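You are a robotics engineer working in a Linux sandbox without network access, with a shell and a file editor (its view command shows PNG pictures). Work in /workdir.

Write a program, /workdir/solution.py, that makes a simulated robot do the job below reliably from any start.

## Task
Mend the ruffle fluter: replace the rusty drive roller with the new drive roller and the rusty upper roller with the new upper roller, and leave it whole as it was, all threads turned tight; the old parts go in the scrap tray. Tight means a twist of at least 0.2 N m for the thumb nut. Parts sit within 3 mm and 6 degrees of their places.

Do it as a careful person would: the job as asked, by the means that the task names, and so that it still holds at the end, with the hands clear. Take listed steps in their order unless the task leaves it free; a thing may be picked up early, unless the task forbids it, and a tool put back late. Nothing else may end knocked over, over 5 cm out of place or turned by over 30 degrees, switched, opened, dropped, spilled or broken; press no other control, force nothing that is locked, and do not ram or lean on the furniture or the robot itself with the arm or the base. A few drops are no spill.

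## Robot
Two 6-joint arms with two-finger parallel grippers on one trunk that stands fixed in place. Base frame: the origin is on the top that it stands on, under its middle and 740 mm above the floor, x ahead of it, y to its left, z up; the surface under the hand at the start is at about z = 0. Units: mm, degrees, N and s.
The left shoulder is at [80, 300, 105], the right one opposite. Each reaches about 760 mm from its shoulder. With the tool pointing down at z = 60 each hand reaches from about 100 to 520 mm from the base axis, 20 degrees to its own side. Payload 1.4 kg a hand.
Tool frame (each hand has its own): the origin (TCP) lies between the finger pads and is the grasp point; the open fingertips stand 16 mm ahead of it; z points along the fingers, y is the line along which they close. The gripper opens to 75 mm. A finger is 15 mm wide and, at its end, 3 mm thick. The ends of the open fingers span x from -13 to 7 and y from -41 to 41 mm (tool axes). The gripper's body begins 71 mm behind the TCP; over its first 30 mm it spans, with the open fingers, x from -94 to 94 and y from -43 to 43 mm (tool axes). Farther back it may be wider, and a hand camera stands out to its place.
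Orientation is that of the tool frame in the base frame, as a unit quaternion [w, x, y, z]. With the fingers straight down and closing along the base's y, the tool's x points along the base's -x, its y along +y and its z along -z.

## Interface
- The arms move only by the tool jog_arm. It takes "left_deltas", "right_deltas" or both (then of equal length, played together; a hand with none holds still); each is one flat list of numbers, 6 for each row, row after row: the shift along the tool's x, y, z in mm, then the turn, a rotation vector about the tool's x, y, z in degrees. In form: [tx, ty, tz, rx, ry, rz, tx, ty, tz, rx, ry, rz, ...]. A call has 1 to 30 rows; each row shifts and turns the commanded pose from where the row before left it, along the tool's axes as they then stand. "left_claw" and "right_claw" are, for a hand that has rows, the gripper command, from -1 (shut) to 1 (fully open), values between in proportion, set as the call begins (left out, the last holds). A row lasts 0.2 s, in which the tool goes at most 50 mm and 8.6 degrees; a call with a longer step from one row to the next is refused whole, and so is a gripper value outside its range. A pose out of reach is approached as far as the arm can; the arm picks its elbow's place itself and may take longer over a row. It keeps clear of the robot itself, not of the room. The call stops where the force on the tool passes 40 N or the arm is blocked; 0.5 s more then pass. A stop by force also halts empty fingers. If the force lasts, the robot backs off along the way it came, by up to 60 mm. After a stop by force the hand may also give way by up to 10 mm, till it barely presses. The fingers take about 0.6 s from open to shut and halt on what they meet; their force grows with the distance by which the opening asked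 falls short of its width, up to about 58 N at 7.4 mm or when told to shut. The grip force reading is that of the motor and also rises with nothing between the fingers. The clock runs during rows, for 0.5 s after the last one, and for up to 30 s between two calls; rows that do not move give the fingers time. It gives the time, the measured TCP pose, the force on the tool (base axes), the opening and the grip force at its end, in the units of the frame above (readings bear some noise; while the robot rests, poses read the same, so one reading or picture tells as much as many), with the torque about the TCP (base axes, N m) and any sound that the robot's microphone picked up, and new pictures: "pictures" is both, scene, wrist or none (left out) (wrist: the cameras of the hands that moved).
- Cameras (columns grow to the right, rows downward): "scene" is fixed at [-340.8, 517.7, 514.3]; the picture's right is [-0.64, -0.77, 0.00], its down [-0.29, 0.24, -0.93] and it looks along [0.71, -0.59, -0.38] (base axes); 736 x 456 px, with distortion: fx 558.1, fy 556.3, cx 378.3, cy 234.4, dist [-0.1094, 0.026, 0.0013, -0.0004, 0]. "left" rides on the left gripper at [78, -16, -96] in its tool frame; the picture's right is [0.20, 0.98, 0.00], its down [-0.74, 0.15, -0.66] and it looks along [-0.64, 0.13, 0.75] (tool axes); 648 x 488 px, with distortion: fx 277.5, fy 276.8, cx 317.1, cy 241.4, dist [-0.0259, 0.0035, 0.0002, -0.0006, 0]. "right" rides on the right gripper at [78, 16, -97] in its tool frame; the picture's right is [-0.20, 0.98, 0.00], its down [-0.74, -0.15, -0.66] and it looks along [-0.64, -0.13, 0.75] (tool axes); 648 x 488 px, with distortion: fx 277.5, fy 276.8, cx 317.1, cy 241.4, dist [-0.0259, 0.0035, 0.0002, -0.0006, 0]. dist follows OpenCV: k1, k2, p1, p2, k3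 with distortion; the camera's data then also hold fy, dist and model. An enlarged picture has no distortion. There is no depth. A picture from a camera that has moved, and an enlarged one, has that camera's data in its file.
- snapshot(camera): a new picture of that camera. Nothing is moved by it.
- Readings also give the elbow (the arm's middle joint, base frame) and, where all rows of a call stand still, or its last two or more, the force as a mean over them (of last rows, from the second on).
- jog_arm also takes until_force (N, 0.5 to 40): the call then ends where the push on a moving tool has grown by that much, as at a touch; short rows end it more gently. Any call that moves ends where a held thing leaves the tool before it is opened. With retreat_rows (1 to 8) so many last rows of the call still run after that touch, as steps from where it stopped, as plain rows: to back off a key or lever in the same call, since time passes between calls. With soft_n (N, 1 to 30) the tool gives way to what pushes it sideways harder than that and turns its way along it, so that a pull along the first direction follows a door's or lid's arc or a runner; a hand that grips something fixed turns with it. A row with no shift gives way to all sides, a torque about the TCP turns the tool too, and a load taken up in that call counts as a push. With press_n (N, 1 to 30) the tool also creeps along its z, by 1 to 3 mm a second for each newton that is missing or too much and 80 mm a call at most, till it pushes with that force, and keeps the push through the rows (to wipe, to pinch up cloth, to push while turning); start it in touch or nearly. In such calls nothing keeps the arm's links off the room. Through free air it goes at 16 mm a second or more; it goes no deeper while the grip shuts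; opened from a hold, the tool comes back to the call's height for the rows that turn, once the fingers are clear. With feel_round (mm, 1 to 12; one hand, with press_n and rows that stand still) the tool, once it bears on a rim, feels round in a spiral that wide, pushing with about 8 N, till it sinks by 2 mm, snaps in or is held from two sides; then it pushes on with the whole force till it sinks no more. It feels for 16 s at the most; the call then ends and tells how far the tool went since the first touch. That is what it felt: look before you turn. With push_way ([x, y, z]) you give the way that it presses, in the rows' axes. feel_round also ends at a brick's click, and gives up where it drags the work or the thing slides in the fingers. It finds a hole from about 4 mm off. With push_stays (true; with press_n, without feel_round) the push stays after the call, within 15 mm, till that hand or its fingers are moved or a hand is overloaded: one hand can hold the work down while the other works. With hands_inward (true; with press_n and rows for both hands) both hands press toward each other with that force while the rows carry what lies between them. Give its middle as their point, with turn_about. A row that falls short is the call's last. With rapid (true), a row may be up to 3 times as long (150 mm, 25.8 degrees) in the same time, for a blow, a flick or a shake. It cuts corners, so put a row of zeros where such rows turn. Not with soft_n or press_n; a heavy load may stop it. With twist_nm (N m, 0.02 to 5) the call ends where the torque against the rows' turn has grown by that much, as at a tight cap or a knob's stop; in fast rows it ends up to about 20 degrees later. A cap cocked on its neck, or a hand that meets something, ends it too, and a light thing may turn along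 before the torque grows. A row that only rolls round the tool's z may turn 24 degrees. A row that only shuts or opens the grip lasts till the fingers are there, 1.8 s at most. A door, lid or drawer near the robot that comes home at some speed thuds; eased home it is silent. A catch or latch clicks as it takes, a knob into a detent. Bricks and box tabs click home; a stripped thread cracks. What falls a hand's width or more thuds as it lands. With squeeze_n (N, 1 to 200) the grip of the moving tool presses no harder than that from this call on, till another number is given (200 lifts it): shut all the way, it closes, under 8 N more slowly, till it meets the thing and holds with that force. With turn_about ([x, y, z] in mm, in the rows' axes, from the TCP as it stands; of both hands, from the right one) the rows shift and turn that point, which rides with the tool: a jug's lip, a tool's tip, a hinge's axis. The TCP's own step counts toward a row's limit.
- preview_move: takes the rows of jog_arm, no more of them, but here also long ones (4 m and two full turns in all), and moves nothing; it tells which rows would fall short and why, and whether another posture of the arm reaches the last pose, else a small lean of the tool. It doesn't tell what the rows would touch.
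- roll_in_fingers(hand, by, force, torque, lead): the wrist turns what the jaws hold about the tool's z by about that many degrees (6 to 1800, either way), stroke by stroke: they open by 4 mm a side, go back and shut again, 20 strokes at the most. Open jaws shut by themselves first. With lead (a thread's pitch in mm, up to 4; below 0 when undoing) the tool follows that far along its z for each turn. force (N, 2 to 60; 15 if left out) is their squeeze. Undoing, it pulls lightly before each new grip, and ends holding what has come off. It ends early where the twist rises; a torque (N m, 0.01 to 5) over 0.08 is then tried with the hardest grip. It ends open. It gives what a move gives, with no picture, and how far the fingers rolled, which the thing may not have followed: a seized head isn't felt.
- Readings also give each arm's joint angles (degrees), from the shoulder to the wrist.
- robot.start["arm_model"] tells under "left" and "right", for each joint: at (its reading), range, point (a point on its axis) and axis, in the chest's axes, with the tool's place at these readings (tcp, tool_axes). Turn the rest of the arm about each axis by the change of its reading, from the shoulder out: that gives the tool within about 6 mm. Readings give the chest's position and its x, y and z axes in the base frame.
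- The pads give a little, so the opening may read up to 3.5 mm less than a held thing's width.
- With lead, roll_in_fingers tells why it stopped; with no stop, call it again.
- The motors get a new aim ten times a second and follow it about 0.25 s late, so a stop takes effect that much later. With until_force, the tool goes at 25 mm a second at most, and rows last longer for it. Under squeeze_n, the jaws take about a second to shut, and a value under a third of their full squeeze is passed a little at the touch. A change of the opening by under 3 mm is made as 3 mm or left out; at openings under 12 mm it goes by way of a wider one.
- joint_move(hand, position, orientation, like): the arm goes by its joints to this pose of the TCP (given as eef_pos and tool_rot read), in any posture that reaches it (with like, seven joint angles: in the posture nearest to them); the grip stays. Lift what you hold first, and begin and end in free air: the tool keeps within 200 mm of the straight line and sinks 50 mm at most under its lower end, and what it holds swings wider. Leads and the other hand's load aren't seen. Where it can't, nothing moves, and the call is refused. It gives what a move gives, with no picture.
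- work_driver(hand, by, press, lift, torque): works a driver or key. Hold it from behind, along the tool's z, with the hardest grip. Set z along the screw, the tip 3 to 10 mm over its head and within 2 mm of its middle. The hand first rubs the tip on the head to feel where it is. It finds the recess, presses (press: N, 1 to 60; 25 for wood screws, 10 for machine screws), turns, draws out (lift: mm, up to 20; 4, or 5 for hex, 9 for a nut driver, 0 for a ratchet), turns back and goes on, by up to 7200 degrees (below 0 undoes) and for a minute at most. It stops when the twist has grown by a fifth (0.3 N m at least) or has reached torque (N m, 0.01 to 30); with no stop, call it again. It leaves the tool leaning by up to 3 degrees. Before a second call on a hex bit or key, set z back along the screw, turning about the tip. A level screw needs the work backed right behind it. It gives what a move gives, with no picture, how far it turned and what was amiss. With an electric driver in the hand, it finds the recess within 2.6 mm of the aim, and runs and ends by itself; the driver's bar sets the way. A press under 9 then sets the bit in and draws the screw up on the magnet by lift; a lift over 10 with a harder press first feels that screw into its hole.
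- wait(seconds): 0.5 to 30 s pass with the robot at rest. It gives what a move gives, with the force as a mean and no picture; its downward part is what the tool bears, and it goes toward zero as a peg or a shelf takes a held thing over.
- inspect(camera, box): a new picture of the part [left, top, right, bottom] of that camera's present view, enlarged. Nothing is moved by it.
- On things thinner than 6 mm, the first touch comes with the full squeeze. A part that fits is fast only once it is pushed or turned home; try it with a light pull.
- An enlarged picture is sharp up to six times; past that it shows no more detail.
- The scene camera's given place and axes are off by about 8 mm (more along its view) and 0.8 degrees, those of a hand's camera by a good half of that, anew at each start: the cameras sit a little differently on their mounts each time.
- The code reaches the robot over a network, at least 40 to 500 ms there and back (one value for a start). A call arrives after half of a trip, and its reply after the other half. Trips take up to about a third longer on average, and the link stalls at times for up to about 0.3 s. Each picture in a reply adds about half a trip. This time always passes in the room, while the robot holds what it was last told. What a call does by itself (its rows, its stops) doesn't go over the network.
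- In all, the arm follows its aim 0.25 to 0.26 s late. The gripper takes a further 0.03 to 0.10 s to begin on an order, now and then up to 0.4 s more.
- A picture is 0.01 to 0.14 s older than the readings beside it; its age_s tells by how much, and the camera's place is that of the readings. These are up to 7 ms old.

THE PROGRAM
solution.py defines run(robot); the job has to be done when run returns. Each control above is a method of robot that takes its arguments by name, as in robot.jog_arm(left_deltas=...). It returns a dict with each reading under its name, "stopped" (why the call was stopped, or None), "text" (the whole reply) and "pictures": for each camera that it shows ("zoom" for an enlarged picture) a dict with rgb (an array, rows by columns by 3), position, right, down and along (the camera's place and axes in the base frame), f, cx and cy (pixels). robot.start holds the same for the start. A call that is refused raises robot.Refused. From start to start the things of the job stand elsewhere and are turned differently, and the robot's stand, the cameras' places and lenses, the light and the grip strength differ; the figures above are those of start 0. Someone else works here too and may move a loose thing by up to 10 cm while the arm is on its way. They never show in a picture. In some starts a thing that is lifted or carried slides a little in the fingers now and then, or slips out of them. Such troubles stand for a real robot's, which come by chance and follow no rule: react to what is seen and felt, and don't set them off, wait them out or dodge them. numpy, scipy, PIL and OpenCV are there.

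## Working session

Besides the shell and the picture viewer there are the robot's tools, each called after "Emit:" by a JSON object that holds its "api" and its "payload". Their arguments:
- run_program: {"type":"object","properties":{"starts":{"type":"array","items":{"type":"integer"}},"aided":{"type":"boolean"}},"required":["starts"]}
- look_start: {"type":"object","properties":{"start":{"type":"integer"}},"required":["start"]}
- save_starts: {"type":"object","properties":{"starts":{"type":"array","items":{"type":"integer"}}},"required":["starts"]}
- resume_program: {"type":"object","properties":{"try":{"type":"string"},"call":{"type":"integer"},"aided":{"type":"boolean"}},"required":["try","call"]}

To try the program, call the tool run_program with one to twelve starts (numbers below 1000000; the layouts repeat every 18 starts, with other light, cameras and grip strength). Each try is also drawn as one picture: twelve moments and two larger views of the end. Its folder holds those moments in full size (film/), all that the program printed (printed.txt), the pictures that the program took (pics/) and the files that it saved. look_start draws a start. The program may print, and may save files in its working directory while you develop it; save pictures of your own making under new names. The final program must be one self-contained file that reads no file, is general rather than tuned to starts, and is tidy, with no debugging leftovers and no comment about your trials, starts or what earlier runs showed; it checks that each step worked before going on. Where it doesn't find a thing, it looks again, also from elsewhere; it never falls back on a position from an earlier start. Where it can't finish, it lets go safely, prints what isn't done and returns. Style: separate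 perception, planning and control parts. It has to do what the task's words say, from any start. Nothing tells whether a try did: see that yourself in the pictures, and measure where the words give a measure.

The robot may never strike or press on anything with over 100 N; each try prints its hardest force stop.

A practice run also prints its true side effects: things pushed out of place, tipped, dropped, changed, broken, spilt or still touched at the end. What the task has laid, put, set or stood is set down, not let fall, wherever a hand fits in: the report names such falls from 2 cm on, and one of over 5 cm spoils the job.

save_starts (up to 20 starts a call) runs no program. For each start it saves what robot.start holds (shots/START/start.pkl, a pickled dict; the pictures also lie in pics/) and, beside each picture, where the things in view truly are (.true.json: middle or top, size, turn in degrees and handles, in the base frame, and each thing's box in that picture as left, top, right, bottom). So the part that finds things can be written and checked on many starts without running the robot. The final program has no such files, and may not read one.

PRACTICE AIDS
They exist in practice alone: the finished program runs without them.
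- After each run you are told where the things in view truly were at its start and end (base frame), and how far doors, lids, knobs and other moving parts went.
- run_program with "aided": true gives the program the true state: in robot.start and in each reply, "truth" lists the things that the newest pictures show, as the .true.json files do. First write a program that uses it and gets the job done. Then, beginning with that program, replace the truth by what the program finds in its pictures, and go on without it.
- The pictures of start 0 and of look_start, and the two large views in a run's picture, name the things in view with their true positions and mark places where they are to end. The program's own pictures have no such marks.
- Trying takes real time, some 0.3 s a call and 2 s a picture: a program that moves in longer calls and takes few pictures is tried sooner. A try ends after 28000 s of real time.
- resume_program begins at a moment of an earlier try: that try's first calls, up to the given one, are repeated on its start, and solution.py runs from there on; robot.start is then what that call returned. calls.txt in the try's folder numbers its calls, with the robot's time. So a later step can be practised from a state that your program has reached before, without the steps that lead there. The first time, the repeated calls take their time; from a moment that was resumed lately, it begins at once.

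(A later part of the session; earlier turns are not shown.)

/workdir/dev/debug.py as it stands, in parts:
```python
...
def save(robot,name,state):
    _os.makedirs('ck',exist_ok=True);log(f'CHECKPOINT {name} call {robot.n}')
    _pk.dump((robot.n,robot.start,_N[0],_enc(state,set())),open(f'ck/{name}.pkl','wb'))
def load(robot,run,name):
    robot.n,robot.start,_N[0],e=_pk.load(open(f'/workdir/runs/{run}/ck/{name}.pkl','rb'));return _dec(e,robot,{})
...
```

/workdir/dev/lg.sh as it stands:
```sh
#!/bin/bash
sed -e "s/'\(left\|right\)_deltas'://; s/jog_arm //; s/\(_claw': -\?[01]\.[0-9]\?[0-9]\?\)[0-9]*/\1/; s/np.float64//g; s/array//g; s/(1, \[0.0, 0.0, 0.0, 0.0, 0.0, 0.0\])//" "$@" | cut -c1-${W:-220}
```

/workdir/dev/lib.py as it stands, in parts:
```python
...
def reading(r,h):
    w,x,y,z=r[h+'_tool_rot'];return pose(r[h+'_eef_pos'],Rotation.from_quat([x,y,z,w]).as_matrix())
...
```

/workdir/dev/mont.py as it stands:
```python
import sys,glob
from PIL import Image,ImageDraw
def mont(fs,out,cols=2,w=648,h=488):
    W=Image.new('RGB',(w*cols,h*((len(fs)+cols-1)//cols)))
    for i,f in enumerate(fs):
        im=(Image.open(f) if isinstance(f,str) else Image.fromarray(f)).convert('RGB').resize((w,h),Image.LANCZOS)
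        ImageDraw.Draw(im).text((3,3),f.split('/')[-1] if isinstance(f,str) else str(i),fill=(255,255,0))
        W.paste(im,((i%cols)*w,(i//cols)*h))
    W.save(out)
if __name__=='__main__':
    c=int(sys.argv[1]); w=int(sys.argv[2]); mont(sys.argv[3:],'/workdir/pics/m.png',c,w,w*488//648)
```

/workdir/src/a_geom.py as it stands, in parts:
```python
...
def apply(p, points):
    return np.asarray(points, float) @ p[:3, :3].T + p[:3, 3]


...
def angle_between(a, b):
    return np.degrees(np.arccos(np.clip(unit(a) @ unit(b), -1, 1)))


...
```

```bash
cd /workdir && ls runs/025_start28/film | head -20; W=170 dev/lg.sh runs/025_start28/log.txt | sed -n 800,870p | grep -v "fit1[0-9][0-9] score 0.[0-5]" | sed 's/stops so far.*//'
```

```text
00_0s.png
01_44s.png
02_96s.png
03_141s.png
04_205s.png
05_288s.png
06_445s.png
07_617s.png
08_804s.png
09_947s.png
10_1109s.png
11_1257s.png
  fit126 score 0.62 n61 f840 d[ 4.2 -3.2 -4.6  0.2  0.9 -0.5] sd[0.4 0.6 2.3 0.4 0.8 0.6] 2.0s
  = spot right thumb nut True [-136.2, 88.6, 24.4, 49.7, 122.3, 82.5]  err[1.8, 3.9, 7.0] tilt74 
>>>> reach_for right thumb nut ([21.0, -74.0, 95.0, 0.0, 0.0, 0.0])
  = transfer (left,[-0.0, 7.7, 31.1, 80.2, -80.2, 61.5],[-131.6, 88.4, 6.7, 35.4, 85.4, 111.3],False)
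>>>>>> withdraw right
  #530 t1142.6 { (30, [142.0, -600.5, -1.1, -1.1, 32.3, 43.0])} -> p[304.9, -364.9, 182.4] F[5.2, 0.1, 3.3] M[-0.06, 0.02, -0.08] op43.7 g0.0  
  #531 t1144.2 { (3, [29.2, -20.9, 3.2, -1.9, 0.3, 4.1])} -> p[276.7, -389.9, 178.2] F[1.9, -0.2, 1.2] M[-0.07, 0.06, -0.02] op43.7 g0.1  
  #532 t1145.5 {'left_claw': 0.21,  } -> p[279.2, 410.4, 185.0] F[0.6, 0.0, 0.2] M[0.0, 0.02, -0.02] op45.6 g0.1  
!! reach_for a place is out of reach call 532
>> free_hand
  #533 t1146.8 { (1, [-0.7, -2.8, 0.6, 0.6, 1.0, -0.2])} -> p[278.2, 408.5, 184.2] F[-3.7, -1.0, -3.2] M[0.05, 0.0, 0.02] op45.6 g0.1  
  #534 t1148.0 {'left_claw': 0.21,  } -> p[278.2, 408.6, 184.2] F[-2.8, 0.7, -1.9] M[0.02, -0.01, -0.02] op45.6 g0.1  
  #535 t1149.2 { (1, [1.5, -0.6, -0.1, -0.7, -0.9, -0.0])} -> p[279.1, 408.2, 184.2] F[1.8, 1.4, 1.9] M[-0.03, 0.01, -0.03] op45.6 g0.1  
>> screw_on right thumb nut
>>> pick right thumb nut ([21.0, -74.0, 95.0, 0.0, 0.0, 0.0])
>>>> reach_for right thumb nut ([21.0, -74.0, 95.0, 0.0, 0.0, 0.0])
  = transfer (left,[-0.0, 7.7, 31.1, 80.2, -80.2, 61.5],[-131.6, 88.4, 6.7, 35.4, 85.4, 111.3],False)
  #536 t1167.5 {'left_claw': 0.21,  } -> p[278.7, 407.0, 184.0] F[1.7, 1.0, 0.4] M[-0.01, 0.04, -0.04] op45.6 g0.1  
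!! reach_for a place is out of reach call 536
>> free_hand
  #537 t1168.8 { (1, [-0.4, -2.8, 0.5, 0.6, 1.0, 0.0])} -> p[278.6, 405.3, 183.7] F[-2.2, 0.1, -1.0] M[0.03, -0.05, -0.06] op45.6 g0.1  
  #538 t1169.9 {'left_claw': 0.21,  } -> p[278.7, 405.4, 183.7] F[-1.5, 0.7, -0.6] M[0.03, -0.02, -0.03] op45.6 g0.2  
  #539 t1171.0 { (1, [0.6, -0.2, -0.5, -0.8, -1.3, -0.0])} -> p[280.4, 404.6, 183.8] F[3.0, 2.6, 1.5] M[-0.04, -0.02, -0.04] op45.6 g0.0  
>> screw_on right thumb nut
>>> pick right thumb nut ([21.0, -74.0, 95.0, 0.0, 0.0, 0.0])
>>>> reach_for right thumb nut ([21.0, -74.0, 95.0, 0.0, 0.0, 0.0])
  = transfer (left,[-0.0, 7.7, 31.1, 80.2, -80.2, 61.5],[-131.6, 88.4, 6.7, 35.4, 85.4, 111.3],False)
  #540 t1188.6 {'left_claw': 0.21,  } -> p[280.1, 404.0, 183.6] F[1.5, 1.1, 1.7] M[-0.06, 0.0, -0.04] op45.6 g0.0  
!! reach_for a place is out of reach call 540
>> free_hand
  #541 t1190.0 { (1, [-0.8, -2.7, 0.6, 0.8, 0.8, 0.4])} -> p[279.7, 403.0, 183.5] F[-1.5, 1.0, -0.7] M[0.03, -0.01, 0.0] op45.6 g0.1  
  #542 t1191.2 {'left_claw': 0.21,  } -> p[279.8, 403.0, 183.5] F[-0.9, 0.4, -1.3] M[0.01, 0.0, -0.04] op45.6 g0.1  
  #543 t1192.3 { (1, [0.0, -0.0, 0.0, 0.0, 0.0, -0.0])} -> p[279.8, 403.0, 183.6] F[-1.0, 0.6, -0.7] M[0.01, -0.01, -0.01] op45.6 g0.1  
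>> screw_on right thumb nut
>>> pick right thumb nut ([21.0, -74.0, 95.0, 0.0, 0.0, 0.0])
>>>> reach_for right thumb nut ([21.0, -74.0, 95.0, 0.0, 0.0, 0.0])
  = transfer (left,[-0.0, 7.7, 31.1, 80.2, -80.2, 61.5],[-131.6, 88.4, 6.7, 35.4, 85.4, 111.3],False)
  #544 t1209.8 {'left_claw': 0.21,  } -> p[280.1, 402.7, 183.7] F[-0.8, 0.3, -0.9] M[0.01, -0.02, -0.02] op45.6 g0.0  
!! reach_for a place is out of reach call 544
>> free_hand
  #545 t1211.1 { (1, [-0.0, -1.3, -0.1, 0.0, 0.2, 0.1])} -> p[279.7, 402.2, 184.1] F[0.0, 0.5, 0.0] M[0.02, -0.03, -0.03] op45.6 g0.1  
  #546 t1212.4 {'left_claw': 0.21,  } -> p[279.7, 402.2, 184.1] F[-0.6, 0.1, -0.2] M[0.0, -0.02, -0.04] op45.6 g0.0  
  #547 t1213.5 { (1, [0.4, -0.2, -1.2, -0.9, -1.5, -0.1])} -> p[279.6, 400.7, 184.6] F[5.5, 4.6, 3.6] M[-0.08, 0.04, -0.07] op45.6 g0.0  
>> screw_on right thumb nut
>>> pick right thumb nut ([21.0, -74.0, 95.0, 0.0, 0.0, 0.0])
>>>> reach_for right thumb nut ([21.0, -74.0, 95.0, 0.0, 0.0, 0.0])
  = transfer (left,[-0.0, 7.7, 31.1, 80.2, -80.2, 61.5],[-131.6, 88.4, 6.7, 35.4, 85.4, 111.3],False)
  #548 t1230.4 {'left_claw': 0.21,  } -> p[279.2, 400.3, 184.4] F[2.0, 0.9, 0.8] M[0.0, 0.02, -0.03] op45.6 g0.0  
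!! reach_for a place is out of reach call 548
>> free_hand
  #549 t1231.8 { (1, [0.3, -1.6, 0.4, 0.6, 0.8, 0.1])} -> p[279.1, 399.5, 184.2] F[1.7, 2.0, 1.6] M[-0.01, 0.02, 0.0] op45.6 g0.1  
  #550 t1232.9 {'left_claw': 0.21,  } -> p[279.1, 399.5, 184.1] F[0.7, 1.2, 1.4] M[0.0, 0.0, -0.01] op45.6 g0.0  
  #551 t1234.1 { (1, [-0.0, -0.0, -0.0, 0.0, -0.0, -0.0])} -> p[279.1, 399.5, 184.1] F[1.1, 1.2, 2.1] M[-0.04, -0.01, -0.01] op45.6 g0.0  
>> screw_on right thumb nut
>>> pick right thumb nut ([21.0, -74.0, 95.0, 0.0, 0.0, 0.0])
>>>> reach_for right thumb nut ([21.0, -74.0, 95.0, 0.0, 0.0, 0.0])
  = transfer (left,[-0.0, 7.7, 31.1, 80.2, -80.2, 61.5],[-131.6, 88.4, 6.7, 35.4, 85.4, 111.3],False)
  #552 t1251.5 {'left_claw': 0.21,  } -> p[278.7, 399.1, 183.8] F[2.0, 0.4, 1.0] M[0.02, 0.01, -0.02] op45.6 g0.1  
!! reach_for a place is out of reach call 552
>> leave
>>> free_hand
  #553 t1252.8 { (1, [0.5, -1.2, 0.5, 0.1, 0.1, -0.1])} -> p[278.1, 398.9, 183.8] F[0.6, 1.5, 0.9] M[0.02, -0.03, -0.08] op45.6 g0.1  
  #554 t1254.0 {'left_claw': 0.21,  } -> p[278.1, 399.0, 183.8] F[-0.5, 0.5, 0.0] M[0.01, -0.03, -0.02] op45.6 g0.1  
  #555 t1255.2 { (1, [0.0, -0.0, -0.0, 0.0, 0.0, 0.0])} -> p[278.1, 399.0, 183.8] F[-0.3, 0.8, 0.5] M[-0.01, -0.02, -0.06] op45.6 g0.1  
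>>>> withdraw left
  #556 t1256.3 { (1, [1.4, 10.9, 8.6, 1.1, 0.4, -0.3])} -> p[276.7, 407.8, 180.1] F[-0.3, -1.2, 1.9] M[0.01, 0.1, 0.04] op45.6 g0.0  
```

View /workdir/runs/025_start28/film.png

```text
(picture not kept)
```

```bash
cd /workdir && python3 - <<'E'
from PIL import Image
import glob
fs=['runs/025_start28/film/09_947s.png','runs/025_start28/film/07_617s.png','runs/025_start28/film/06_445s.png','runs/025_start28/film/10_1109s.png']
W=Image.new('RGB',(1400,1000))
for i,f in enumerate(fs):
    im=Image.open(f).convert('RGB');w,h=im.size;print(w,h)
    c=im.crop((int(w*.25),int(h*.25),int(w*.75),int(h*.85))).resize((700,500),Image.LANCZOS).point(lambda v:255*(v/255)**.6)
    W.paste(c,(700*(i%2),500*(i//2)))
W.save('pics/m.png')
E
```

```text
640 400
640 400
640 400
640 400
```

View /workdir/pics/m.png

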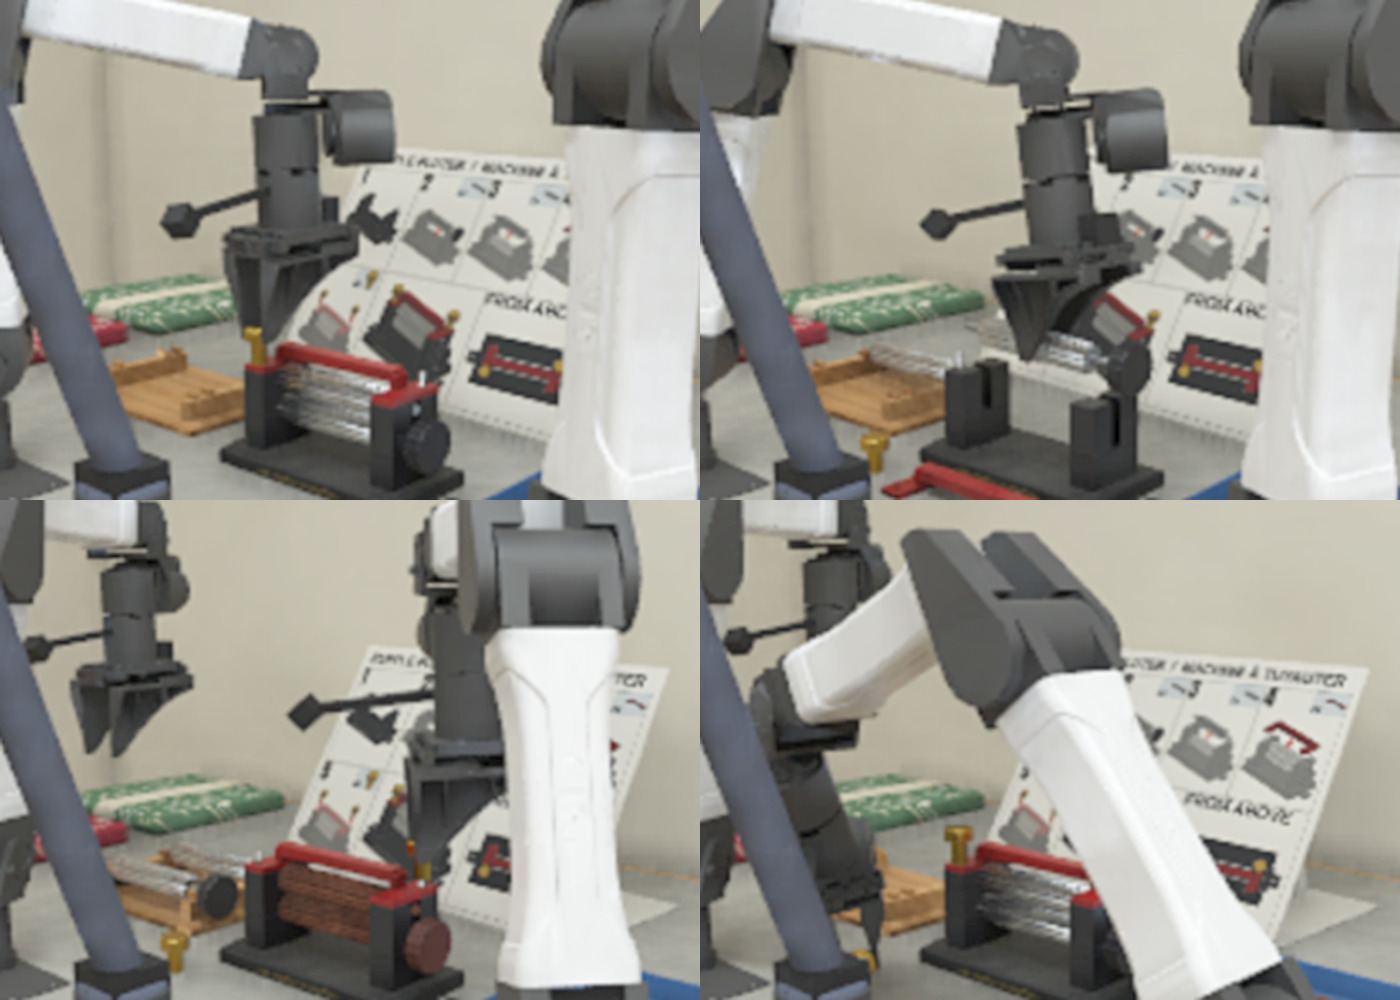

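```bash
cd /workdir/dev && cat > t20.py <<'E'
from lib import *
def show(run,n):
    name,kw,o=pickle.load(open(f'/workdir/runs/{run}/rec/{n:04d}.pkl','rb'));h='left' if 'left_deltas' in kw else 'right'
    T=reading(o,h);F=np.array(o[h+'_contact_force']);M=np.array(o[h+'_ft_torque'])*1000
    print(run,n,h,'tcp',T[:3,3],'lean %.0f'%angle_between(T[:3,2],-np.eye(3)[2]),'x',T[:3,0],'y',T[:3,1],'z',T[:3,2],'J',o[h+'_joint angles'])
    print('    F',F,'lever',np.cross(F,M)/(F@F),'cam',apply(T,(78,16 if h=='right' else -16,-96)),'heel',apply(T,[(-94,-43,-71),(-94,43,-71)]).round().tolist())
for n in(502,504,506,514,519,521): show('025_start28',n)
E
python3 t20.py; cd ..; W=190 dev/lg.sh runs/025_start34/log.txt | sed -n 690,790p | grep -v "fit1\?[0-9][0-9] score" | sed 's/stops so far.*//' | head -70
```

```text
025_start28 502 right tcp [152.7 -60.3  59.4] lean 40 x [-0.71  0.29  0.64] y [0.42 0.9  0.06] z [-0.57  0.31 -0.76] J [38.8, 14.8, 0.0, 120.5, 62.5, 53.3, 56.6]
    F [-0.1  0.1  2.3] lever [-48.59   3.39  -2.26] cam [158.46 -53.27 183.79] heel [[241.0, -149.0, 51.0], [278.0, -71.0, 56.0]]
025_start28 504 right tcp [149.1 -61.5  40.4] lean 40 x [-0.71  0.29  0.64] y [0.42 0.91 0.06] z [-0.57  0.31 -0.76] J [39.0, 16.5, 0.0, 123.4, 57.8, 53.1, 56.8]
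    F [ 3.6 -3.3 23.8] lever [104.04 -55.51 -23.43] cam [154.82 -54.54 164.8 ] heel [[238.0, -150.0, 32.0], [274.0, -72.0, 37.0]]
025_start28 506 right tcp [144.3 -65.7  45.7] lean 42 x [-0.68  0.31  0.66] y [0.43 0.9  0.02] z [-0.59  0.3  -0.75] J [38.8, 16.4, 0.0, 123.3, 60.6, 52.9, 56.8]
    F [ 0.4 -2.6  4.6] lever [ 52.78 -26.28 -19.44] cam [154.89 -55.57 169.56] heel [[232.0, -155.0, 36.0], [269.0, -77.0, 37.0]]
025_start28 514 right tcp [133.7 -55.2  14.5] lean 36 x [ 0.3  -0.75  0.59] y [-0.94 -0.35  0.03] z [ 0.18 -0.56 -0.81] J [85.3, 40.7, 0.0, 91.7, 81.5, 103.1, -21.6]
    F [-2.2 -3.7  6.3] lever [-25.33  53.73  22.71] cam [124.38 -65.67 138.43] heel [[133.0, 70.0, 15.0], [52.0, 40.0, 18.0]]
025_start28 519 right tcp [133.7 -54.5  14.9] lean 37 x [ 0.29 -0.74  0.6 ] y [-0.94 -0.35  0.03] z [ 0.19 -0.58 -0.8 ] J [85.5, 41.8, 0.0, 90.5, 82.8, 103.4, -21.2]
    F [-4.2 -1.7 19.6] lever [-17.18 103.92   5.33] cam [123.48 -62.52 138.95] heel [[133.0, 71.0, 13.0], [53.0, 41.0, 16.0]]
025_start28 521 right tcp [134.8 -54.4  16.8] lean 37 x [ 0.29 -0.74  0.6 ] y [-0.94 -0.35  0.03] z [ 0.19 -0.57 -0.8 ] J [85.3, 41.6, 0.0, 90.5, 82.9, 103.6, -21.3]
    F [-1.7  3.   6.4] lever [  1.59  63.99 -29.57] cam [124.58 -62.63 140.83] heel [[134.0, 71.0, 15.0], [53.0, 41.0, 18.0]]
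  = sight right thumb nut True [-113.9, -20.0, 35.3, 36.6, -176.2, 1.2]  err[-0.9, 0.7, 1.3] tilt180 
>>> pick right thumb nut ([21.0, -74.0, 95.0, 0.0, 0.0, 0.0])
>>>> reach_for right thumb nut ([21.0, -74.0, 95.0, 0.0, 0.0, 0.0])
  = transfer (right,[-1.3, 5.0, 22.9, 26.1, 34.0, -71.7],[-125.8, 100.0, 24.4, 57.8, 100.2, 39.0],False)
>>>>>> withdraw left
  #461 t847.0 { (27, [282.6, 487.3, -35.5, -10.7, 11.6, -75.9])} -> p[275.6, 398.4, 174.8] F[0.6, -1.2, 2.2] M[0.01, 0.09, 0.02] op74.6 g0.0  
  #462 t847.9 {'right_claw': 0.21,  } -> p[268.7, -404.5, 179.6] F[-2.1, 1.7, -2.1] M[-0.05, -0.03, -0.01] op45.4 g0.1  
  #463 t854.7 { (30, [-109.8, 331.7, -25.2, 18.1, -2.2, -93.2])} -> p[150.5, -115.3, 143.7] F[-1.9, -2.9, -0.4] M[0.01, -0.07, -0.03] op45.4 g0.0  
  #464 t856.3 { (5, [-35.0, 14.0, 74.1, -11.9, 23.7, -9.8])} -> p[150.7, -113.2, 58.0] F[-1.5, -3.0, 0.5] M[0.0, -0.07, -0.02] op45.4 g0.1  
  = spot right thumb nut True [-114.7, -20.3, 35.5, -36.6, 176.2, -1.3]  err[-1.6, 0.5, 1.5] tilt180 
  #466 t858.1 { (4, [-29.9, 5.0, 39.2, -0.4, 1.8, -1.4])} -> p[148.1, -114.8, 24.2] F[-0.2, -2.3, 8.7] M[1.1, -0.07, -0.04] op45.4 g0.1  
  = spot right thumb nut True [-114.9, -20.1, 36.0, 36.5, -175.6, 0.2]  err[-2.1, 0.8, 2.0] tilt180 
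  #468 t859.4 { (1, [-6.8, 1.5, 5.8, -0.7, -0.4, -0.7])} -> p[148.3, -114.9, 24.2] F[-1.3, -2.2, 13.3] M[1.52, -0.09, -0.02] op45.4 g0.1  
  #469 t860.2 { (1, [-6.6, 1.4, 6.1, -0.4, -0.7, -0.4])} -> p[147.7, -114.6, 23.8] F[-0.6, -1.3, 17.1] M[1.89, -0.13, -0.05] op45.4 g0.1  
  #470 t861.1 { (1, [-6.3, 1.6, 5.8, -0.4, -0.6, -0.4])} -> p[147.5, -113.8, 22.9] F[-0.5, 0.0, 20.5] M[2.32, -0.18, -0.13] op45.4 g0.0  
  #471 t862.0 { (1, [-5.0, 1.4, 5.6, -0.4, -0.4, -0.4])} -> p[147.1, -114.5, 22.1] F[-0.6, -1.0, 23.8] M[2.66, -0.24, -0.08] op45.4 g0.1  
  #472 t863.0 {'right_claw': -1.0,  } -> p[151.0, -116.7, 28.5] F[0.3, 1.6, 0.6] M[-0.13, -0.04, 0.01] op29.1 g0.1 stopped in row 1 (right hand): the force on the tool passed its limit at 40
>>>> lift right right thumb nut
  #473 t864.0 { (2, [20.0, -5.6, -24.9, 1.7, 0.1, 0.8])} -> p[153.3, -114.6, 49.0] F[0.7, 1.1, -3.0] M[0.12, -0.03, -0.06] op29.1 g0.2  
>>>> set_down right right thumb nut [-125.8, 100.0, 24.4, 57.8, 100.2, 39.0]
>>>>> hover right right thumb nut [-125.8, 100.0, 49.4, 57.8, 100.2, 39.0]
  #474 t869.9 { (26, [45.1, 66.5, -1.3, 29.6, -34.3, 97.3])} -> p[147.3, -5.3, 92.6] F[-0.1, 0.0, 0.9] M[-0.02, -0.06, -0.03] op29.1 g0.1  right hand out of reach, approached as far as the a
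!! hover the right arm was held up call 474
>> free_hand
  #475 t870.7 { } -> p[147.3, -5.4, 92.6] F[-1.9, 0.0, 2.0] M[-0.02, -0.07, 0.0] op29.1 g0.0  
>>> lift right right thumb nut
  #476 t871.8 { (2, [-9.4, -4.3, -17.6, -0.5, -0.1, 0.3])} -> p[148.3, -7.1, 103.3] F[-1.2, -2.7, -2.2] M[0.04, -0.08, -0.03] op29.1 g0.0  
>>> refuge right right thumb nut
>>> set_down right right thumb nut [-114.9, -20.1, 36.0, 59.1, -169.4, 0.0]
>>>> hover right right thumb nut [-114.9, -20.1, 61.0, 59.1, -169.4, 0.0]
  #477 t880.7 { (25, [-14.9, -49.7, 55.0, -28.7, 24.7, -115.1])} -> p[150.6, -115.3, 52.0] F[-2.2, -4.6, 1.1] M[-0.01, -0.07, 0.02] op29.1 g0.0  
  = gauge right thumb nut False [-114.1, -18.3, 59.7, 58.4, -169.2, -0.3]  err[-8.4, 1.6, 25.7] tilt180 grip [6.7, 5.0, -4.1, -28.8, -34.2, 71.5]
  #479 t882.7 { (3, [-9.8, 2.3, 14.5, 1.2, 0.9, 0.0])} -> p[149.8, -114.7, 34.1] F[0.0, -0.7, 1.9] M[-0.04, 0.06, 0.01] op29.1 g0.0  
>>>> lower right right thumb nut [-114.9, -20.1, 36.0, 59.1, -169.4, 0.0]
  #480 t884.0 { (3, [-6.9, 1.0, 8.8, 0.2, 0.1, 0.1])} -> p[148.7, -115.3, 27.0] F[0.1, -0.5, 6.0] M[0.73, 0.26, 0.03] op29.1 g0.0  
  #481 t885.2 { (3, [-3.5, -1.3, 6.5, -0.4, 0.0, 0.4])} -> p[149.9, -115.8, 27.1] F[-1.3, 3.6, 9.4] M[1.01, 0.29, 0.22] op29.0 g0.1  
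>>>> let_go right right thumb nut [-114.9, -20.1, 36.0, 59.1, -169.4, 0.0]
  #482 t886.1 { (1, [6.8, 0.1, -12.2, -0.3, -0.5, -0.2])} -> p[149.4, -115.5, 27.6] F[-0.3, -4.6, 1.3] M[0.13, -0.03, 0.01] op29.1 g0.3  
  #483 t887.4 {'right_claw': 0.15,  } -> p[149.5, -115.7, 27.6] F[0.0, -3.5, 2.0] M[0.09, -0.04, -0.03] op43.2 g0.1  
  #484 t888.9 { (4, [31.6, -1.9, -38.8, 1.8, -1.7, 1.2])} -> p[149.1, -114.6, 69.5] F[0.5, -2.5, -2.1] M[0.12, 0.04, -0.02] op43.2 g0.0  
  = spot right thumb nut True [-107.5, -19.3, 36.0, 59.1, -169.4, 0.0]  err[-1.7, 0.7, 2.0] tilt180 
  #486 t890.6 {'right_claw': 0.19,  } -> p[149.0, -114.0, 70.6] F[0.9, 0.5, -1.9] M[0.04, 0.05, -0.02] op46.2 g0.1  
  #487 t892.3 { (5, [30.5, -9.3, -45.3, 12.1, -15.1, 11.3])} -> p[149.7, -112.4, 129.5] F[0.7, 4.7, 0.5] M[-0.03, 0.05, 0.03] op46.2 g0.0  
>> screw_on right thumb nut
>>> pick right thumb nut ([21.0, -74.0, 95.0, 0.0, 0.0, 0.0])
>>>> reach_for right thumb nut ([21.0, -74.0, 95.0, 0.0, 0.0, 0.0])
  = transfer (right,[-2.6, 4.5, 22.9, 20.9, 36.2, -57.5],[-125.8, 100.0, 24.4, 43.6, 105.4, 29.4],False)
  #488 t909.0 {'right_claw': 0.21,  } -> p[149.5, -112.9, 129.5] F[0.1, 2.6, 0.6] M[0.0, 0.08, -0.01] op46.2 g0.0  
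  #489 t912.6 { (14, [-21.3, 3.3, 67.6, -19.1, 21.6, 5.1])} -> p[153.4, -115.1, 59.7] F[-0.6, -4.0, 1.5] M[-0.02, -0.04, -0.01] op46.2 g0.0  
  = spot right thumb nut True [-107.7, -20.0, 36.0, 59.1, -169.4, 0.1]  err[-1.8, -0.1, 2.0] tilt180 
  #491 t914.5 { (4, [-29.7, -1.2, 40.0, -1.2, 1.2, -0.5])} -> p[153.8, -115.5, 23.8] F[-2.5, -3.3, 8.7] M[0.97, -0.21, 0.34] op45.9 g0.0  
  = spot right thumb nut True [-108.2, -19.8, 36.0, 59.1, -169.3, 0.0]  err[-2.4, 0.2, 2.0] tilt180 
  #493 t915.6 { (1, [-6.7, 1.3, 5.2, 0.1, 0.1, 0.1])} -> p[152.8, -115.2, 23.3] F[-1.4, -3.0, 12.0] M[1.23, -0.18, 0.24] op46.1 g0.1  
  #494 t916.5 { (1, [-5.7, 0.3, 5.4, 0.1, 0.1, -0.2])} -> p[153.3, -114.9, 24.0] F[-1.9, -2.2, 17.1] M[1.91, -0.27, 0.3] op45.9 g0.0  
  #495 t917.4 { (1, [-6.8, -0.2, 5.1, 0.0, -0.8, 0.0])} -> p[153.0, -114.1, 23.4] F[-3.4, 0.4, 21.5] M[2.32, -0.24, 0.33] op45.8 g0.0  
  #496 t918.3 { (1, [-5.9, -0.2, 5.1, 0.0, -0.9, 0.0])} -> p[152.7, -114.6, 22.9] F[-2.4, 1.0, 23.4] M[2.59, -0.29, 0.41] op45.8 g0.1  
  #497 t919.5 {'right_claw': -1.0,  } -> p[155.8, -114.5, 22.3] F[0.4, 3.5, 23.4] M[1.94, 0.16, -0.29] op24.6 g53.4  
>>>> lift right right thumb nut
  #498 t920.6 { (2, [13.1, -4.1, -21.9, 1.4, -1.2, 0.7])} -> p[156.4, -114.1, 24.6] F[0.5, 2.6, 11.0] M[0.54, 0.0, -0.11] op24.6 g53.7  
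>>>> set_down right right thumb nut [-125.8, 100.0, 24.4, 43.6, 105.4, 29.4]
>>>>> hover right right thumb nut [-125.8, 100.0, 49.4, 43.6, 105.4, 29.4]
  #499 t926.2 { (25, [51.4, 61.9, -13.8, 31.4, -35.6, 96.1])} -> p[153.5, -1.5, 68.6] F[-0.1, 0.1, 1.0] M[-0.06, 0.0, -0.01] op24.6 g53.9  right hand out of reach, approached as far as the a
!! hover the right arm was held up call 499
>> free_hand
  #500 t927.1 { } -> p[153.5, -1.5, 68.5] F[-1.2, 0.1, 0.9] M[-0.08, 0.0, -0.02] op24.6 g53.9  
>>> lift right right thumb nut
  #501 t928.2 { (2, [-9.3, -2.8, -17.9, -0.5, -0.1, 0.3])} -> p[153.4, -4.1, 76.8] F[-0.4, -0.6, -3.0] M[0.02, -0.02, -0.03] op24.6 g54.0  
>>> refuge right right thumb nut
>>> set_down right right thumb nut [-108.2, -19.8, 36.0, 150.1, -98.4, -0.6]
>>>> hover right right thumb nut [-108.2, -19.8, 61.0, 150.1, -98.4, -0.6]
```

```bash
cd /workdir && for s in 19 20 21 22 23 24 25 30; do echo == $s; grep -n -B2 "!!" runs/025_start$s/log.txt | grep -v "^--" | sed 's/stops so far.*//' | W=175 dev/lg.sh | grep -v "#[0-9]* t.*_claw\|>>"; done | head -120
```

```text
== 19
95-  fit30 score 0.46 n68 f1020 d[ 0.  -0.1  0.2  0.   0.  -0. ] sd[0.2 0.3 0.4 0.2 0.2 0.1] 0.2s
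96-  = spot left thumb nut False [-21.0, 74.0, 97.0, -0.0, 0.0, 0.0]  err[0.0, 0.0, 0.0] tilt0 
97:!! expect the left thumb nut is not where it was call 63
186-  #114 t194.2 {'rapid': True,  (13, [1.4, 15.2, 0.9, 27.0, -0.8, 179.0])} -> p[289.2, 28.5, 141.9] F[2.2, -4.0, 2.7] M[0.08, 0.04, 0.0] op44.8 g0.0  left hand out of reach
187:!! swing the left arm was held up call 114
807-  fit147 score 0.24 n51 f745 d[ 0.5  0.3  0.7  4.6 -4.7  0.2] sd[1.4 0.9 3.3 1.5 1.6 0.6] 0.4s
808-  = gauge right thumb nut False [24.0, -72.8, 116.3, 0.1, -0.1, -15.2]  err[-3.0, 4.2, 0.3] tilt7 grip [3.0, 7.6, 43.0, 66.6, -163.2, 1.2]
809:!! seat the right thumb nut lies badly in the hand call 524
855-  fit157 score 0.41 n49 f782 d[ 2.7  2.  -3.8 -1.2  2.1  0. ] sd[1.2 0.6 1.5 1.  1.6 0.6] 0.8s
856-  = gauge right thumb nut False [23.1, -74.1, 112.9, -0.3, 0.1, 0.3]  err[1.1, -3.0, -0.1] tilt1 grip [3.3, -3.8, 38.7, 46.1, -171.2, -2.6]
857:!! seat the right thumb nut lies badly in the hand call 548
1059-  #718 t986.2 { (1, [-2.1, 1.3, 0.2, -0.0, 0.0, 0.0])} -> p[323.9, -123.8, 143.5] F[-3.3, -2.4, 0.5] M[0.16, -0.05, 0.03] op24.5 g53.0  
1060-  #719 t987.0 { (1, [-3.6, 2.5, -7.1, -1.3, -2.4, -0.3])} -> p[324.7, -124.1, 144.1] F[-0.7, 0.2, 0.6] M[0.02, 0.03, -0.03] op24.5 g52.7  
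1061:!! seat the right thumb nut does not go into its place call 719
1147-  #780 t1050.0 { (1, [-2.6, -1.8, 0.0, 0.2, -0.2, -0.3])} -> p[325.5, -115.9, 139.7] F[1.0, 0.3, -1.0] M[-0.01, -0.07, 0.02] op44.8 g0.0  
1149:!! check_held the right thumb nut is not in the hand call 781
1161-  fit180 score 0.05 n58 f1224 d[ 0.1  0.   0.  -0.   0.   0. ] sd[0.6 0.7 0.4 0.2 0.2 0.3] 0.7s
1162-  = spot right thumb nut False [21.0, -74.0, 100.7, 0.0, 0.0, 0.7]  err[42.0, -148.0, 5.7] tilt0 
1163:!! expect the right thumb nut is not where it was call 789
1235-  fit209 score 0.47 n77 f948 d[-0.5 -1.4 -5.7  0.1 -0.  -0.2] sd[0.7 1.7 0.9 0.4 1.3 0.7] 0.5s
1236-  = spot right thumb nut False [-137.0, 88.2, 24.4, 50.2, 121.9, 82.2]  err[5.1, -1.6, 7.0] tilt75 
1237:!! expect the right thumb nut is not where it was call 823
== 20
== 21
79-  #50 t92.9 { (3, [2.3, 32.6, 2.8, -6.9, 0.8, 2.6])} -> p[257.1, 31.1, 144.7] F[-16.2, 19.6, 9.6] M[-0.25, -0.27, 0.17] op42.6 g0.2  
81:!! check_held the left thumb nut is not in the hand call 51
546-  #355 t565.6 { (13, [7.7, -129.1, -116.3, 1.7, 0.5, -0.8])} -> p[249.2, -19.9, 186.2] F[0.4, -0.2, -0.1] M[-0.01, -0.02, 0.02] op0.0 g44.1 stopped in row 9 (right hand): 
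547:!! hover a part slipped from the right hand call 355
847-  fit129 score 0.42 n38 f767 d[-3.5 -2.2  4.6 -1.4  2.4  0. ] sd[3.7 1.8 2.2 3.3 6.  0.6] 0.4s
848-  = gauge right thumb nut False [16.8, -71.8, 105.4, -0.4, 2.5, 0.0]  err[-3.5, 2.3, 3.4] tilt0 grip [4.9, 3.2, 37.8, 45.5, -173.8, 0.4]
849:!! seat the right thumb nut lies badly in the hand call 575
899-  fit139 score 0.38 n50 f804 d[ 2.7 -0.1 -0.7 -0.1 -5.3  0.2] sd[1.5 0.5 3.1 0.6 2.1 0.6] 1.0s
900-  = gauge right thumb nut False [20.9, -74.2, 112.3, 0.2, 1.1, 29.8]  err[-1.8, 3.8, 0.3] tilt15 grip [5.5, 7.0, 41.5, -1.3, -175.9, 2.7]
901:!! seat the right thumb nut lies badly in the hand call 603
972-  fit149 score 0.43 n67 f1166 d[ 0.2  0.1  0.2 -0.   0.1  0. ] sd[0.2 0.3 0.5 0.2 0.2 0.1] 0.4s
973-  = spot right thumb nut False [21.0, -74.0, 99.6, 0.0, 0.0, 15.0]  err[0.0, 0.0, -0.4] tilt0 
974:!! expect the right thumb nut is not where it was call 647
== 22
779-  fit111 score 0.46 n69 f964 d[-0.   0.   0.1  0.  -0.  -0. ] sd[0.2 0.3 0.6 0.2 0.2 0.1] 0.2s
780-  = spot right thumb nut False [21.0, -74.0, 96.2, -0.0, -0.0, 0.1]  err[-0.0, 0.0, -1.8] tilt0 
781:!! expect the right thumb nut is not where it was call 529
== 23
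== 24
== 25
833-  fit123 score 0.47 n66 f1075 d[-0.   0.   0.1 -0.  -0.  -0. ] sd[0.2 0.3 0.5 0.2 0.2 0.1] 0.3s
834-  = spot right thumb nut False [21.0, -73.9, 95.4, -0.0, 0.0, 15.1]  err[0.0, 0.1, -0.6] tilt0 
835:!! expect the right thumb nut is not where it was call 572
961-  #653 t1049.0 { (2, [-1.5, -4.5, -14.4, 0.0, 0.0, 0.3])} -> p[283.4, -73.6, 153.8] F[-3.7, -6.5, -4.6] M[0.07, -0.07, 0.0] op16.0 g0.2  
962:!! check_held the right thumb nut is not in the hand call 653
== 30
767-  fit114 score 0.36 n66 f1010 d[ 0.1  0.   0.  -0.   0.   0. ] sd[0.2 0.3 0.5 0.2 0.2 0.1] 0.2s
768-  = spot right thumb nut False [21.0, -74.0, 97.1, 0.0, 0.0, -29.9]  err[0.0, 0.0, -2.9] tilt0 
769:!! expect the right thumb nut is not where it was call 516
```

```bash
cd /workdir && R=runs/025_start; python3 dev/mont.py 4 400 ${R}19/fits/{030,147,157}.jpg ${R}21/fits/{129,139,149}.jpg ${R}22/fits/111.jpg ${R}25/fits/123.jpg ${R}30/fits/114.jpg ${R}19/fits/{145,146,156}.jpg
```

```text
(no output)
```

View /workdir/pics/m.png

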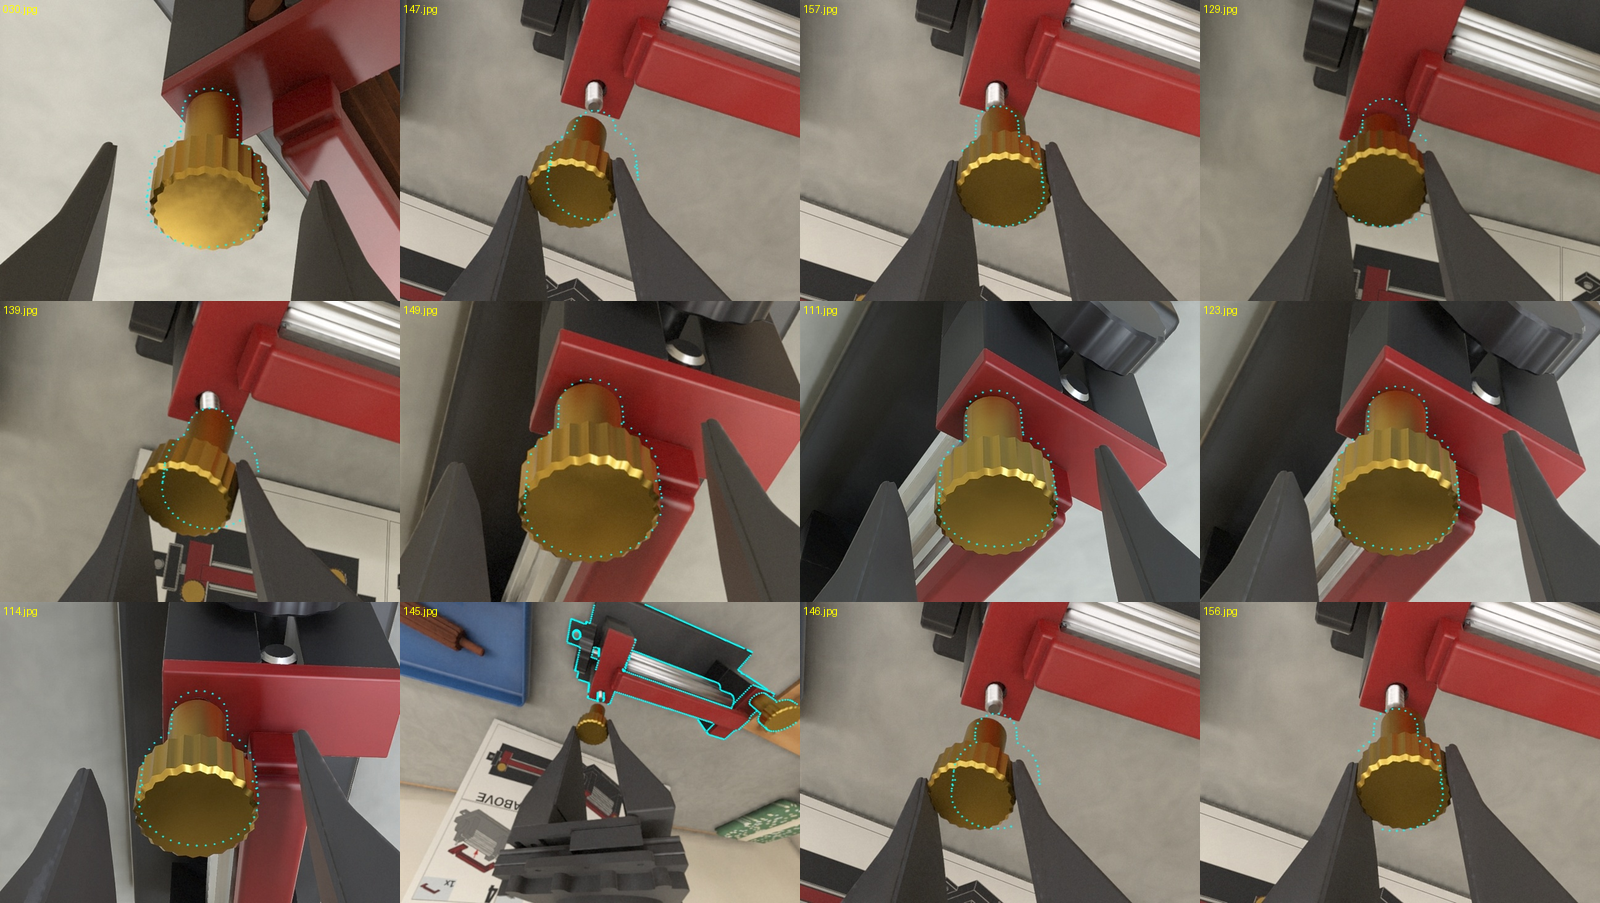

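```bash
cd /workdir && W=200 dev/lg.sh runs/025_start19/log.txt | sed -n '778,800p;828,845p' | sed 's/stops so far.*//'; echo; W=200 dev/lg.sh runs/025_start21/log.txt | sed -n '60,82p' | sed 's/stops so far.*//'
```

```text
  fit140 score 0.84 n62 f1257 d[-0.   0.2  0.2 -0.1 -0.1  0. ] sd[0.5 0.4 0.8 0.6 0.6 0.5] 0.2s
  = spot left thumb nut True [-21.1, 74.2, 95.3, -0.0, -0.1, 0.1]  err[-0.2, 0.2, 0.3] tilt0 
CHECKPOINT 11 call 510
>> screw_on right thumb nut
>>> pick right thumb nut ([21.0, -74.0, 95.0, 0.0, 0.0, 0.0])
>>>> reach_for right thumb nut ([21.0, -74.0, 95.0, 0.0, 0.0, 0.0])
  = transfer (right,[-0.1, -0.1, 40.5, -67.8, 163.7, 1.8],[21.0, -74.0, 95.0, -0.0, 0.0, -15.0],True)
>>>>>> withdraw left
  #511 t792.0 { (20, [137.3, 357.8, -9.7, -2.9, 4.1, -24.5])} -> p[260.6, 399.8, 172.8] F[5.2, 2.5, 3.4] M[-0.02, 0.04, -0.03] op43.8 g0.0  
  #512 t793.0 {'right_claw': 0.21,  } -> p[274.2, -398.1, 178.5] F[-0.5, -0.1, -0.4] M[0.01, 0.01, 0.01] op45.5 g0.0  
  #513 t798.0 { (22, [-5.9, 252.1, 107.3, -4.2, -0.7, -45.6])} -> p[206.9, -162.7, 86.8] F[-0.5, -2.4, 0.8] M[0.0, 0.1, 0.04] op45.5 g0.1  
  fit141 score 0.98 n58 f944 d[ 1.8 -0.  -0.   0.  -0.  -0. ] sd[0.4 0.3 0.9 0.3 0.3 3. ] 0.1s
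  = spot right thumb nut True [-98.8, -120.5, -0.0, 0.0, -0.0, -0.0]  err[-0.8, 0.5, -0.0] tilt0 
  #515 t799.6 { (4, [4.1, -2.5, 45.7, 0.1, 0.1, -0.9])} -> p[207.2, -163.6, 42.4] F[-1.5, 0.0, 7.5] M[0.4, -0.72, -0.05] op45.5 g0.1  
  fit142 score 1.00 n64 f910 d[ 0.  -0.4 -0.1 -0.   0.  -0. ] sd[0.5 0.4 0.7 0.3 0.3 1.1] 0.0s
  = spot right thumb nut True [-98.7, -120.7, -0.0, 0.0, -0.0, -0.0]  err[-0.7, 0.3, -0.0] tilt0 
  #517 t800.6 { (1, [-0.1, 0.1, 2.9, -0.0, 0.1, 0.1])} -> p[207.0, -163.4, 42.1] F[-0.6, -0.4, 10.5] M[0.41, -0.8, 0.02] op45.5 g0.0  
  #518 t802.0 {'right_claw': -1.0,  } -> p[212.2, -168.0, 42.0] F[1.2, -0.5, 9.8] M[0.26, -0.39, -0.17] op26.2 g53.3  
>>>> lift right right thumb nut
  #519 t803.0 { (2, [-5.3, -4.2, -26.4, 1.5, -1.6, 0.2])} -> p[210.9, -168.8, 53.2] F[0.4, 0.7, -2.9] M[-0.04, -0.05, 0.0] op25.5 g53.3  
>>> seat right right thumb nut [21.0, -74.0, 101.0, -0.0, 0.0, -15.0]
>>>> hover right right thumb nut [21.0, -74.0, 134.0, -0.0, 0.0, -15.0]
  #520 t806.2 { (13, [-134.8, -41.7, -105.8, 1.9, 0.5, 16.8])} -> p[331.8, -124.0, 177.4] F[-1.7, -0.9, -1.0] M[0.04, 0.04, 0.04] op25.5 g53.1  
  fit150 score 1.00 n58 f964 d[ 2.8 -1.1  0.1  0.1 -0.1 -0. ] sd[0.4 0.3 0.9 0.3 0.3 3. ] 0.1s
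  = spot right thumb nut True [-96.3, -122.1, -0.0, 0.0, -0.0, 0.0]  err[-1.3, -0.1, -0.0] tilt0 
  #535 t824.9 {'right_claw': 0.19,  } -> p[210.4, -167.8, 91.1] F[1.6, 0.4, -2.2] M[0.08, -0.07, 0.0] op43.4 g0.2  
  #536 t826.5 { (5, [-4.0, 0.8, -57.5, -0.1, 1.1, 0.0])} -> p[211.1, -167.8, 150.3] F[-2.4, -3.0, -3.0] M[0.03, -0.05, 0.0] op43.4 g0.1  
>> screw_on right thumb nut
>>> pick right thumb nut ([21.0, -74.0, 95.0, 0.0, 0.0, 0.0])
>>>> reach_for right thumb nut ([21.0, -74.0, 95.0, 0.0, 0.0, 0.0])
  = transfer (right,[-0.1, -0.1, 40.5, -45.8, 171.1, 1.2],[21.0, -74.0, 95.0, -0.0, -0.0, -0.0],True)
  #537 t827.8 {'right_claw': 0.21,  } -> p[211.2, -167.8, 150.8] F[-1.5, -2.4, -2.3] M[0.05, -0.05, -0.01] op46.5 g0.1  
  #538 t829.2 { (4, [4.9, -0.3, 69.6, -1.5, -0.4, 15.4])} -> p[211.4, -166.6, 89.3] F[-1.4, 0.6, 2.3] M[-0.13, 0.04, 0.02] op46.5 g0.1  
  fit151 score 1.00 n58 f1016 d[ 0.4  1.2 -0.   0.  -0.1  0. ] sd[0.5 0.2 0.9 0.3 0.4 3. ] 0.1s
  = spot right thumb nut True [-96.1, -121.1, -0.0, 0.0, -0.1, -0.0]  err[-1.1, 0.9, -0.0] tilt0 
  #540 t831.0 { (5, [4.8, -0.1, 47.7, -0.1, 0.4, -0.6])} -> p[211.0, -163.5, 38.6] F[1.7, 1.5, 2.8] M[-0.09, 0.05, 0.01] op46.5 g0.1  
  fit152 score 1.00 n64 f937 d[ 0.3 -0.1 -0.1  0.  -0.  -0. ] sd[0.5 0.3 0.6 0.3 0.3 1. ] 0.0s
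  = spot right thumb nut True [-95.9, -121.3, -0.0, 0.0, -0.1, -0.0]  err[-0.9, 0.7, -0.0] tilt0 
  #542 t832.6 {'right_claw': -1.0,  } -> p[209.5, -160.4, 38.2] F[-0.2, -0.4, 1.3] M[0.01, 0.09, 0.06] op24.8 g52.9  
>>>> lift right right thumb nut
  #543 t833.6 { (2, [-5.1, 2.2, -21.5, -0.3, -1.2, -0.4])} -> p[208.8, -160.0, 52.6] F[0.5, 0.8, -2.6] M[0.06, -0.01, 0.04] op24.8 g52.9  

  fit26 score 0.81 n68 f900 d[ 0.4 -0.2  0.1  0.   0.  -0. ] sd[0.3 0.3 0.3 0.2 0.2 0.3] 0.2s
  = spot left thumb nut True [-20.7, 74.2, 95.1, -0.0, -0.0, 0.0]  err[0.3, 0.2, 0.1] tilt0 
>>>> unscrew left left thumb nut [-0.1, 0.1, 40.5, 67.8, 163.7, -1.8]
  #37 t71.8 {'left_claw': -1.0,  } -> p[285.3, 15.9, 134.9] F[-1.6, 3.3, 0.4] M[-0.06, -0.03, 0.01] op24.6 g55.9  
  #38 t73.9 {'rapid': True,  (7, [5.5, 3.3, -13.6, -5.8, -0.7, -90.3])} -> p[283.0, 16.9, 138.8] F[4.3, -4.3, 0.5] M[-0.37, -0.02, -0.12] op24.6 g56.1  
>>>>> regrip left left thumb nut [-21.1, 74.1, 135.5, 67.8, 163.7, -1.8] 90 -90 True
  #39 t74.9 {'left_claw': 0.18,  } -> p[283.5, 17.3, 138.6] F[3.0, -2.6, 1.9] M[-0.07, 0.03, -0.03] op44.6 g0.1  
  #40 t78.1 {'rapid': True,  (13, [2.4, -7.1, 8.4, 10.0, 1.0, 181.0])} -> p[289.4, 25.5, 131.1] F[2.8, 1.6, 0.1] M[-0.03, -0.06, 0.07] op44.4 g0.1  
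  fit27 score 0.73 n650 f278 d[-4.6 -2.1 -0.1 -0.   0.4 -0.3] sd[0.1 0.2 0.2 0.1 0.1 0.1] 4.1s
  fit28 score 0.61 n69 f1003 d[ 0.1 -0.5  1.4 -0.1 -0.1 -0. ] sd[0.3 0.3 0.4 0.2 0.2 0.1] 0.1s
  = spot left thumb nut True [-21.0, 73.9, 95.8, 0.0, -0.0, 0.0]  err[-0.0, -0.1, 0.8] tilt0 
  #43 t80.8 { (2, [-14.6, 10.1, -5.6, -2.6, -2.0, 1.6])} -> p[283.8, 25.0, 131.9] F[3.3, 4.9, -2.7] M[0.08, 0.04, 0.09] op44.4 g0.1  
  #44 t81.8 { (2, [-8.6, 7.4, -1.0, -1.6, -1.8, 0.8])} -> p[283.7, 24.5, 132.1] F[1.0, 8.8, -7.0] M[0.1, -0.08, 0.08] op44.4 g0.0  
  #45 t82.8 {'left_claw': -1.0,  } -> p[290.0, 18.3, 132.1] F[1.6, 9.5, -3.1] M[-0.25, -0.24, -0.05] op24.6 g55.8  
  #46 t86.1 {'rapid': True,  (13, [8.6, 3.9, -5.7, -9.2, -1.9, -180.9])} -> p[274.4, 7.2, 136.7] F[2.5, 2.0, 0.5] M[-0.5, -0.41, -0.01] op24.6 g56.6  
>>>>> regrip left left thumb nut [-21.1, 74.1, 135.5, 67.8, 163.7, -1.8] 90 -90 False
  #47 t87.1 {'left_claw': 0.18,  } -> p[278.6, -0.6, 141.8] F[2.9, -1.5, 0.6] M[0.11, -0.05, -0.04] op44.6 g0.5  
  #48 t90.3 {'rapid': True,  (13, [-1.8, -4.8, 7.4, 8.9, 0.4, 181.1])} -> p[254.3, 33.2, 146.5] F[-2.9, 5.6, 6.6] M[-0.2, -0.34, 0.13] op43.7 g0.0  
  #49 t91.7 { (4, [8.8, 40.8, 10.4, -6.8, 2.2, 2.4])} -> p[255.5, 31.6, 145.4] F[-13.2, 18.7, 4.0] M[-0.41, -0.39, 0.08] op43.0 g0.0  
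  #50 t92.9 { (3, [2.3, 32.6, 2.8, -6.9, 0.8, 2.6])} -> p[257.1, 31.1, 144.7] F[-16.2, 19.6, 9.6] M[-0.25, -0.27, 0.17] op42.6 g0.2  
  #51 t93.9 {'left_claw': -1.0,  } -> p[271.3, 16.1, 143.1] F[-11.3, 15.1, 7.8] M[0.22, 0.08, 0.14] op0.0 g40.2  
!! check_held the left thumb nut is not in the hand call 51
>> free_hand
```

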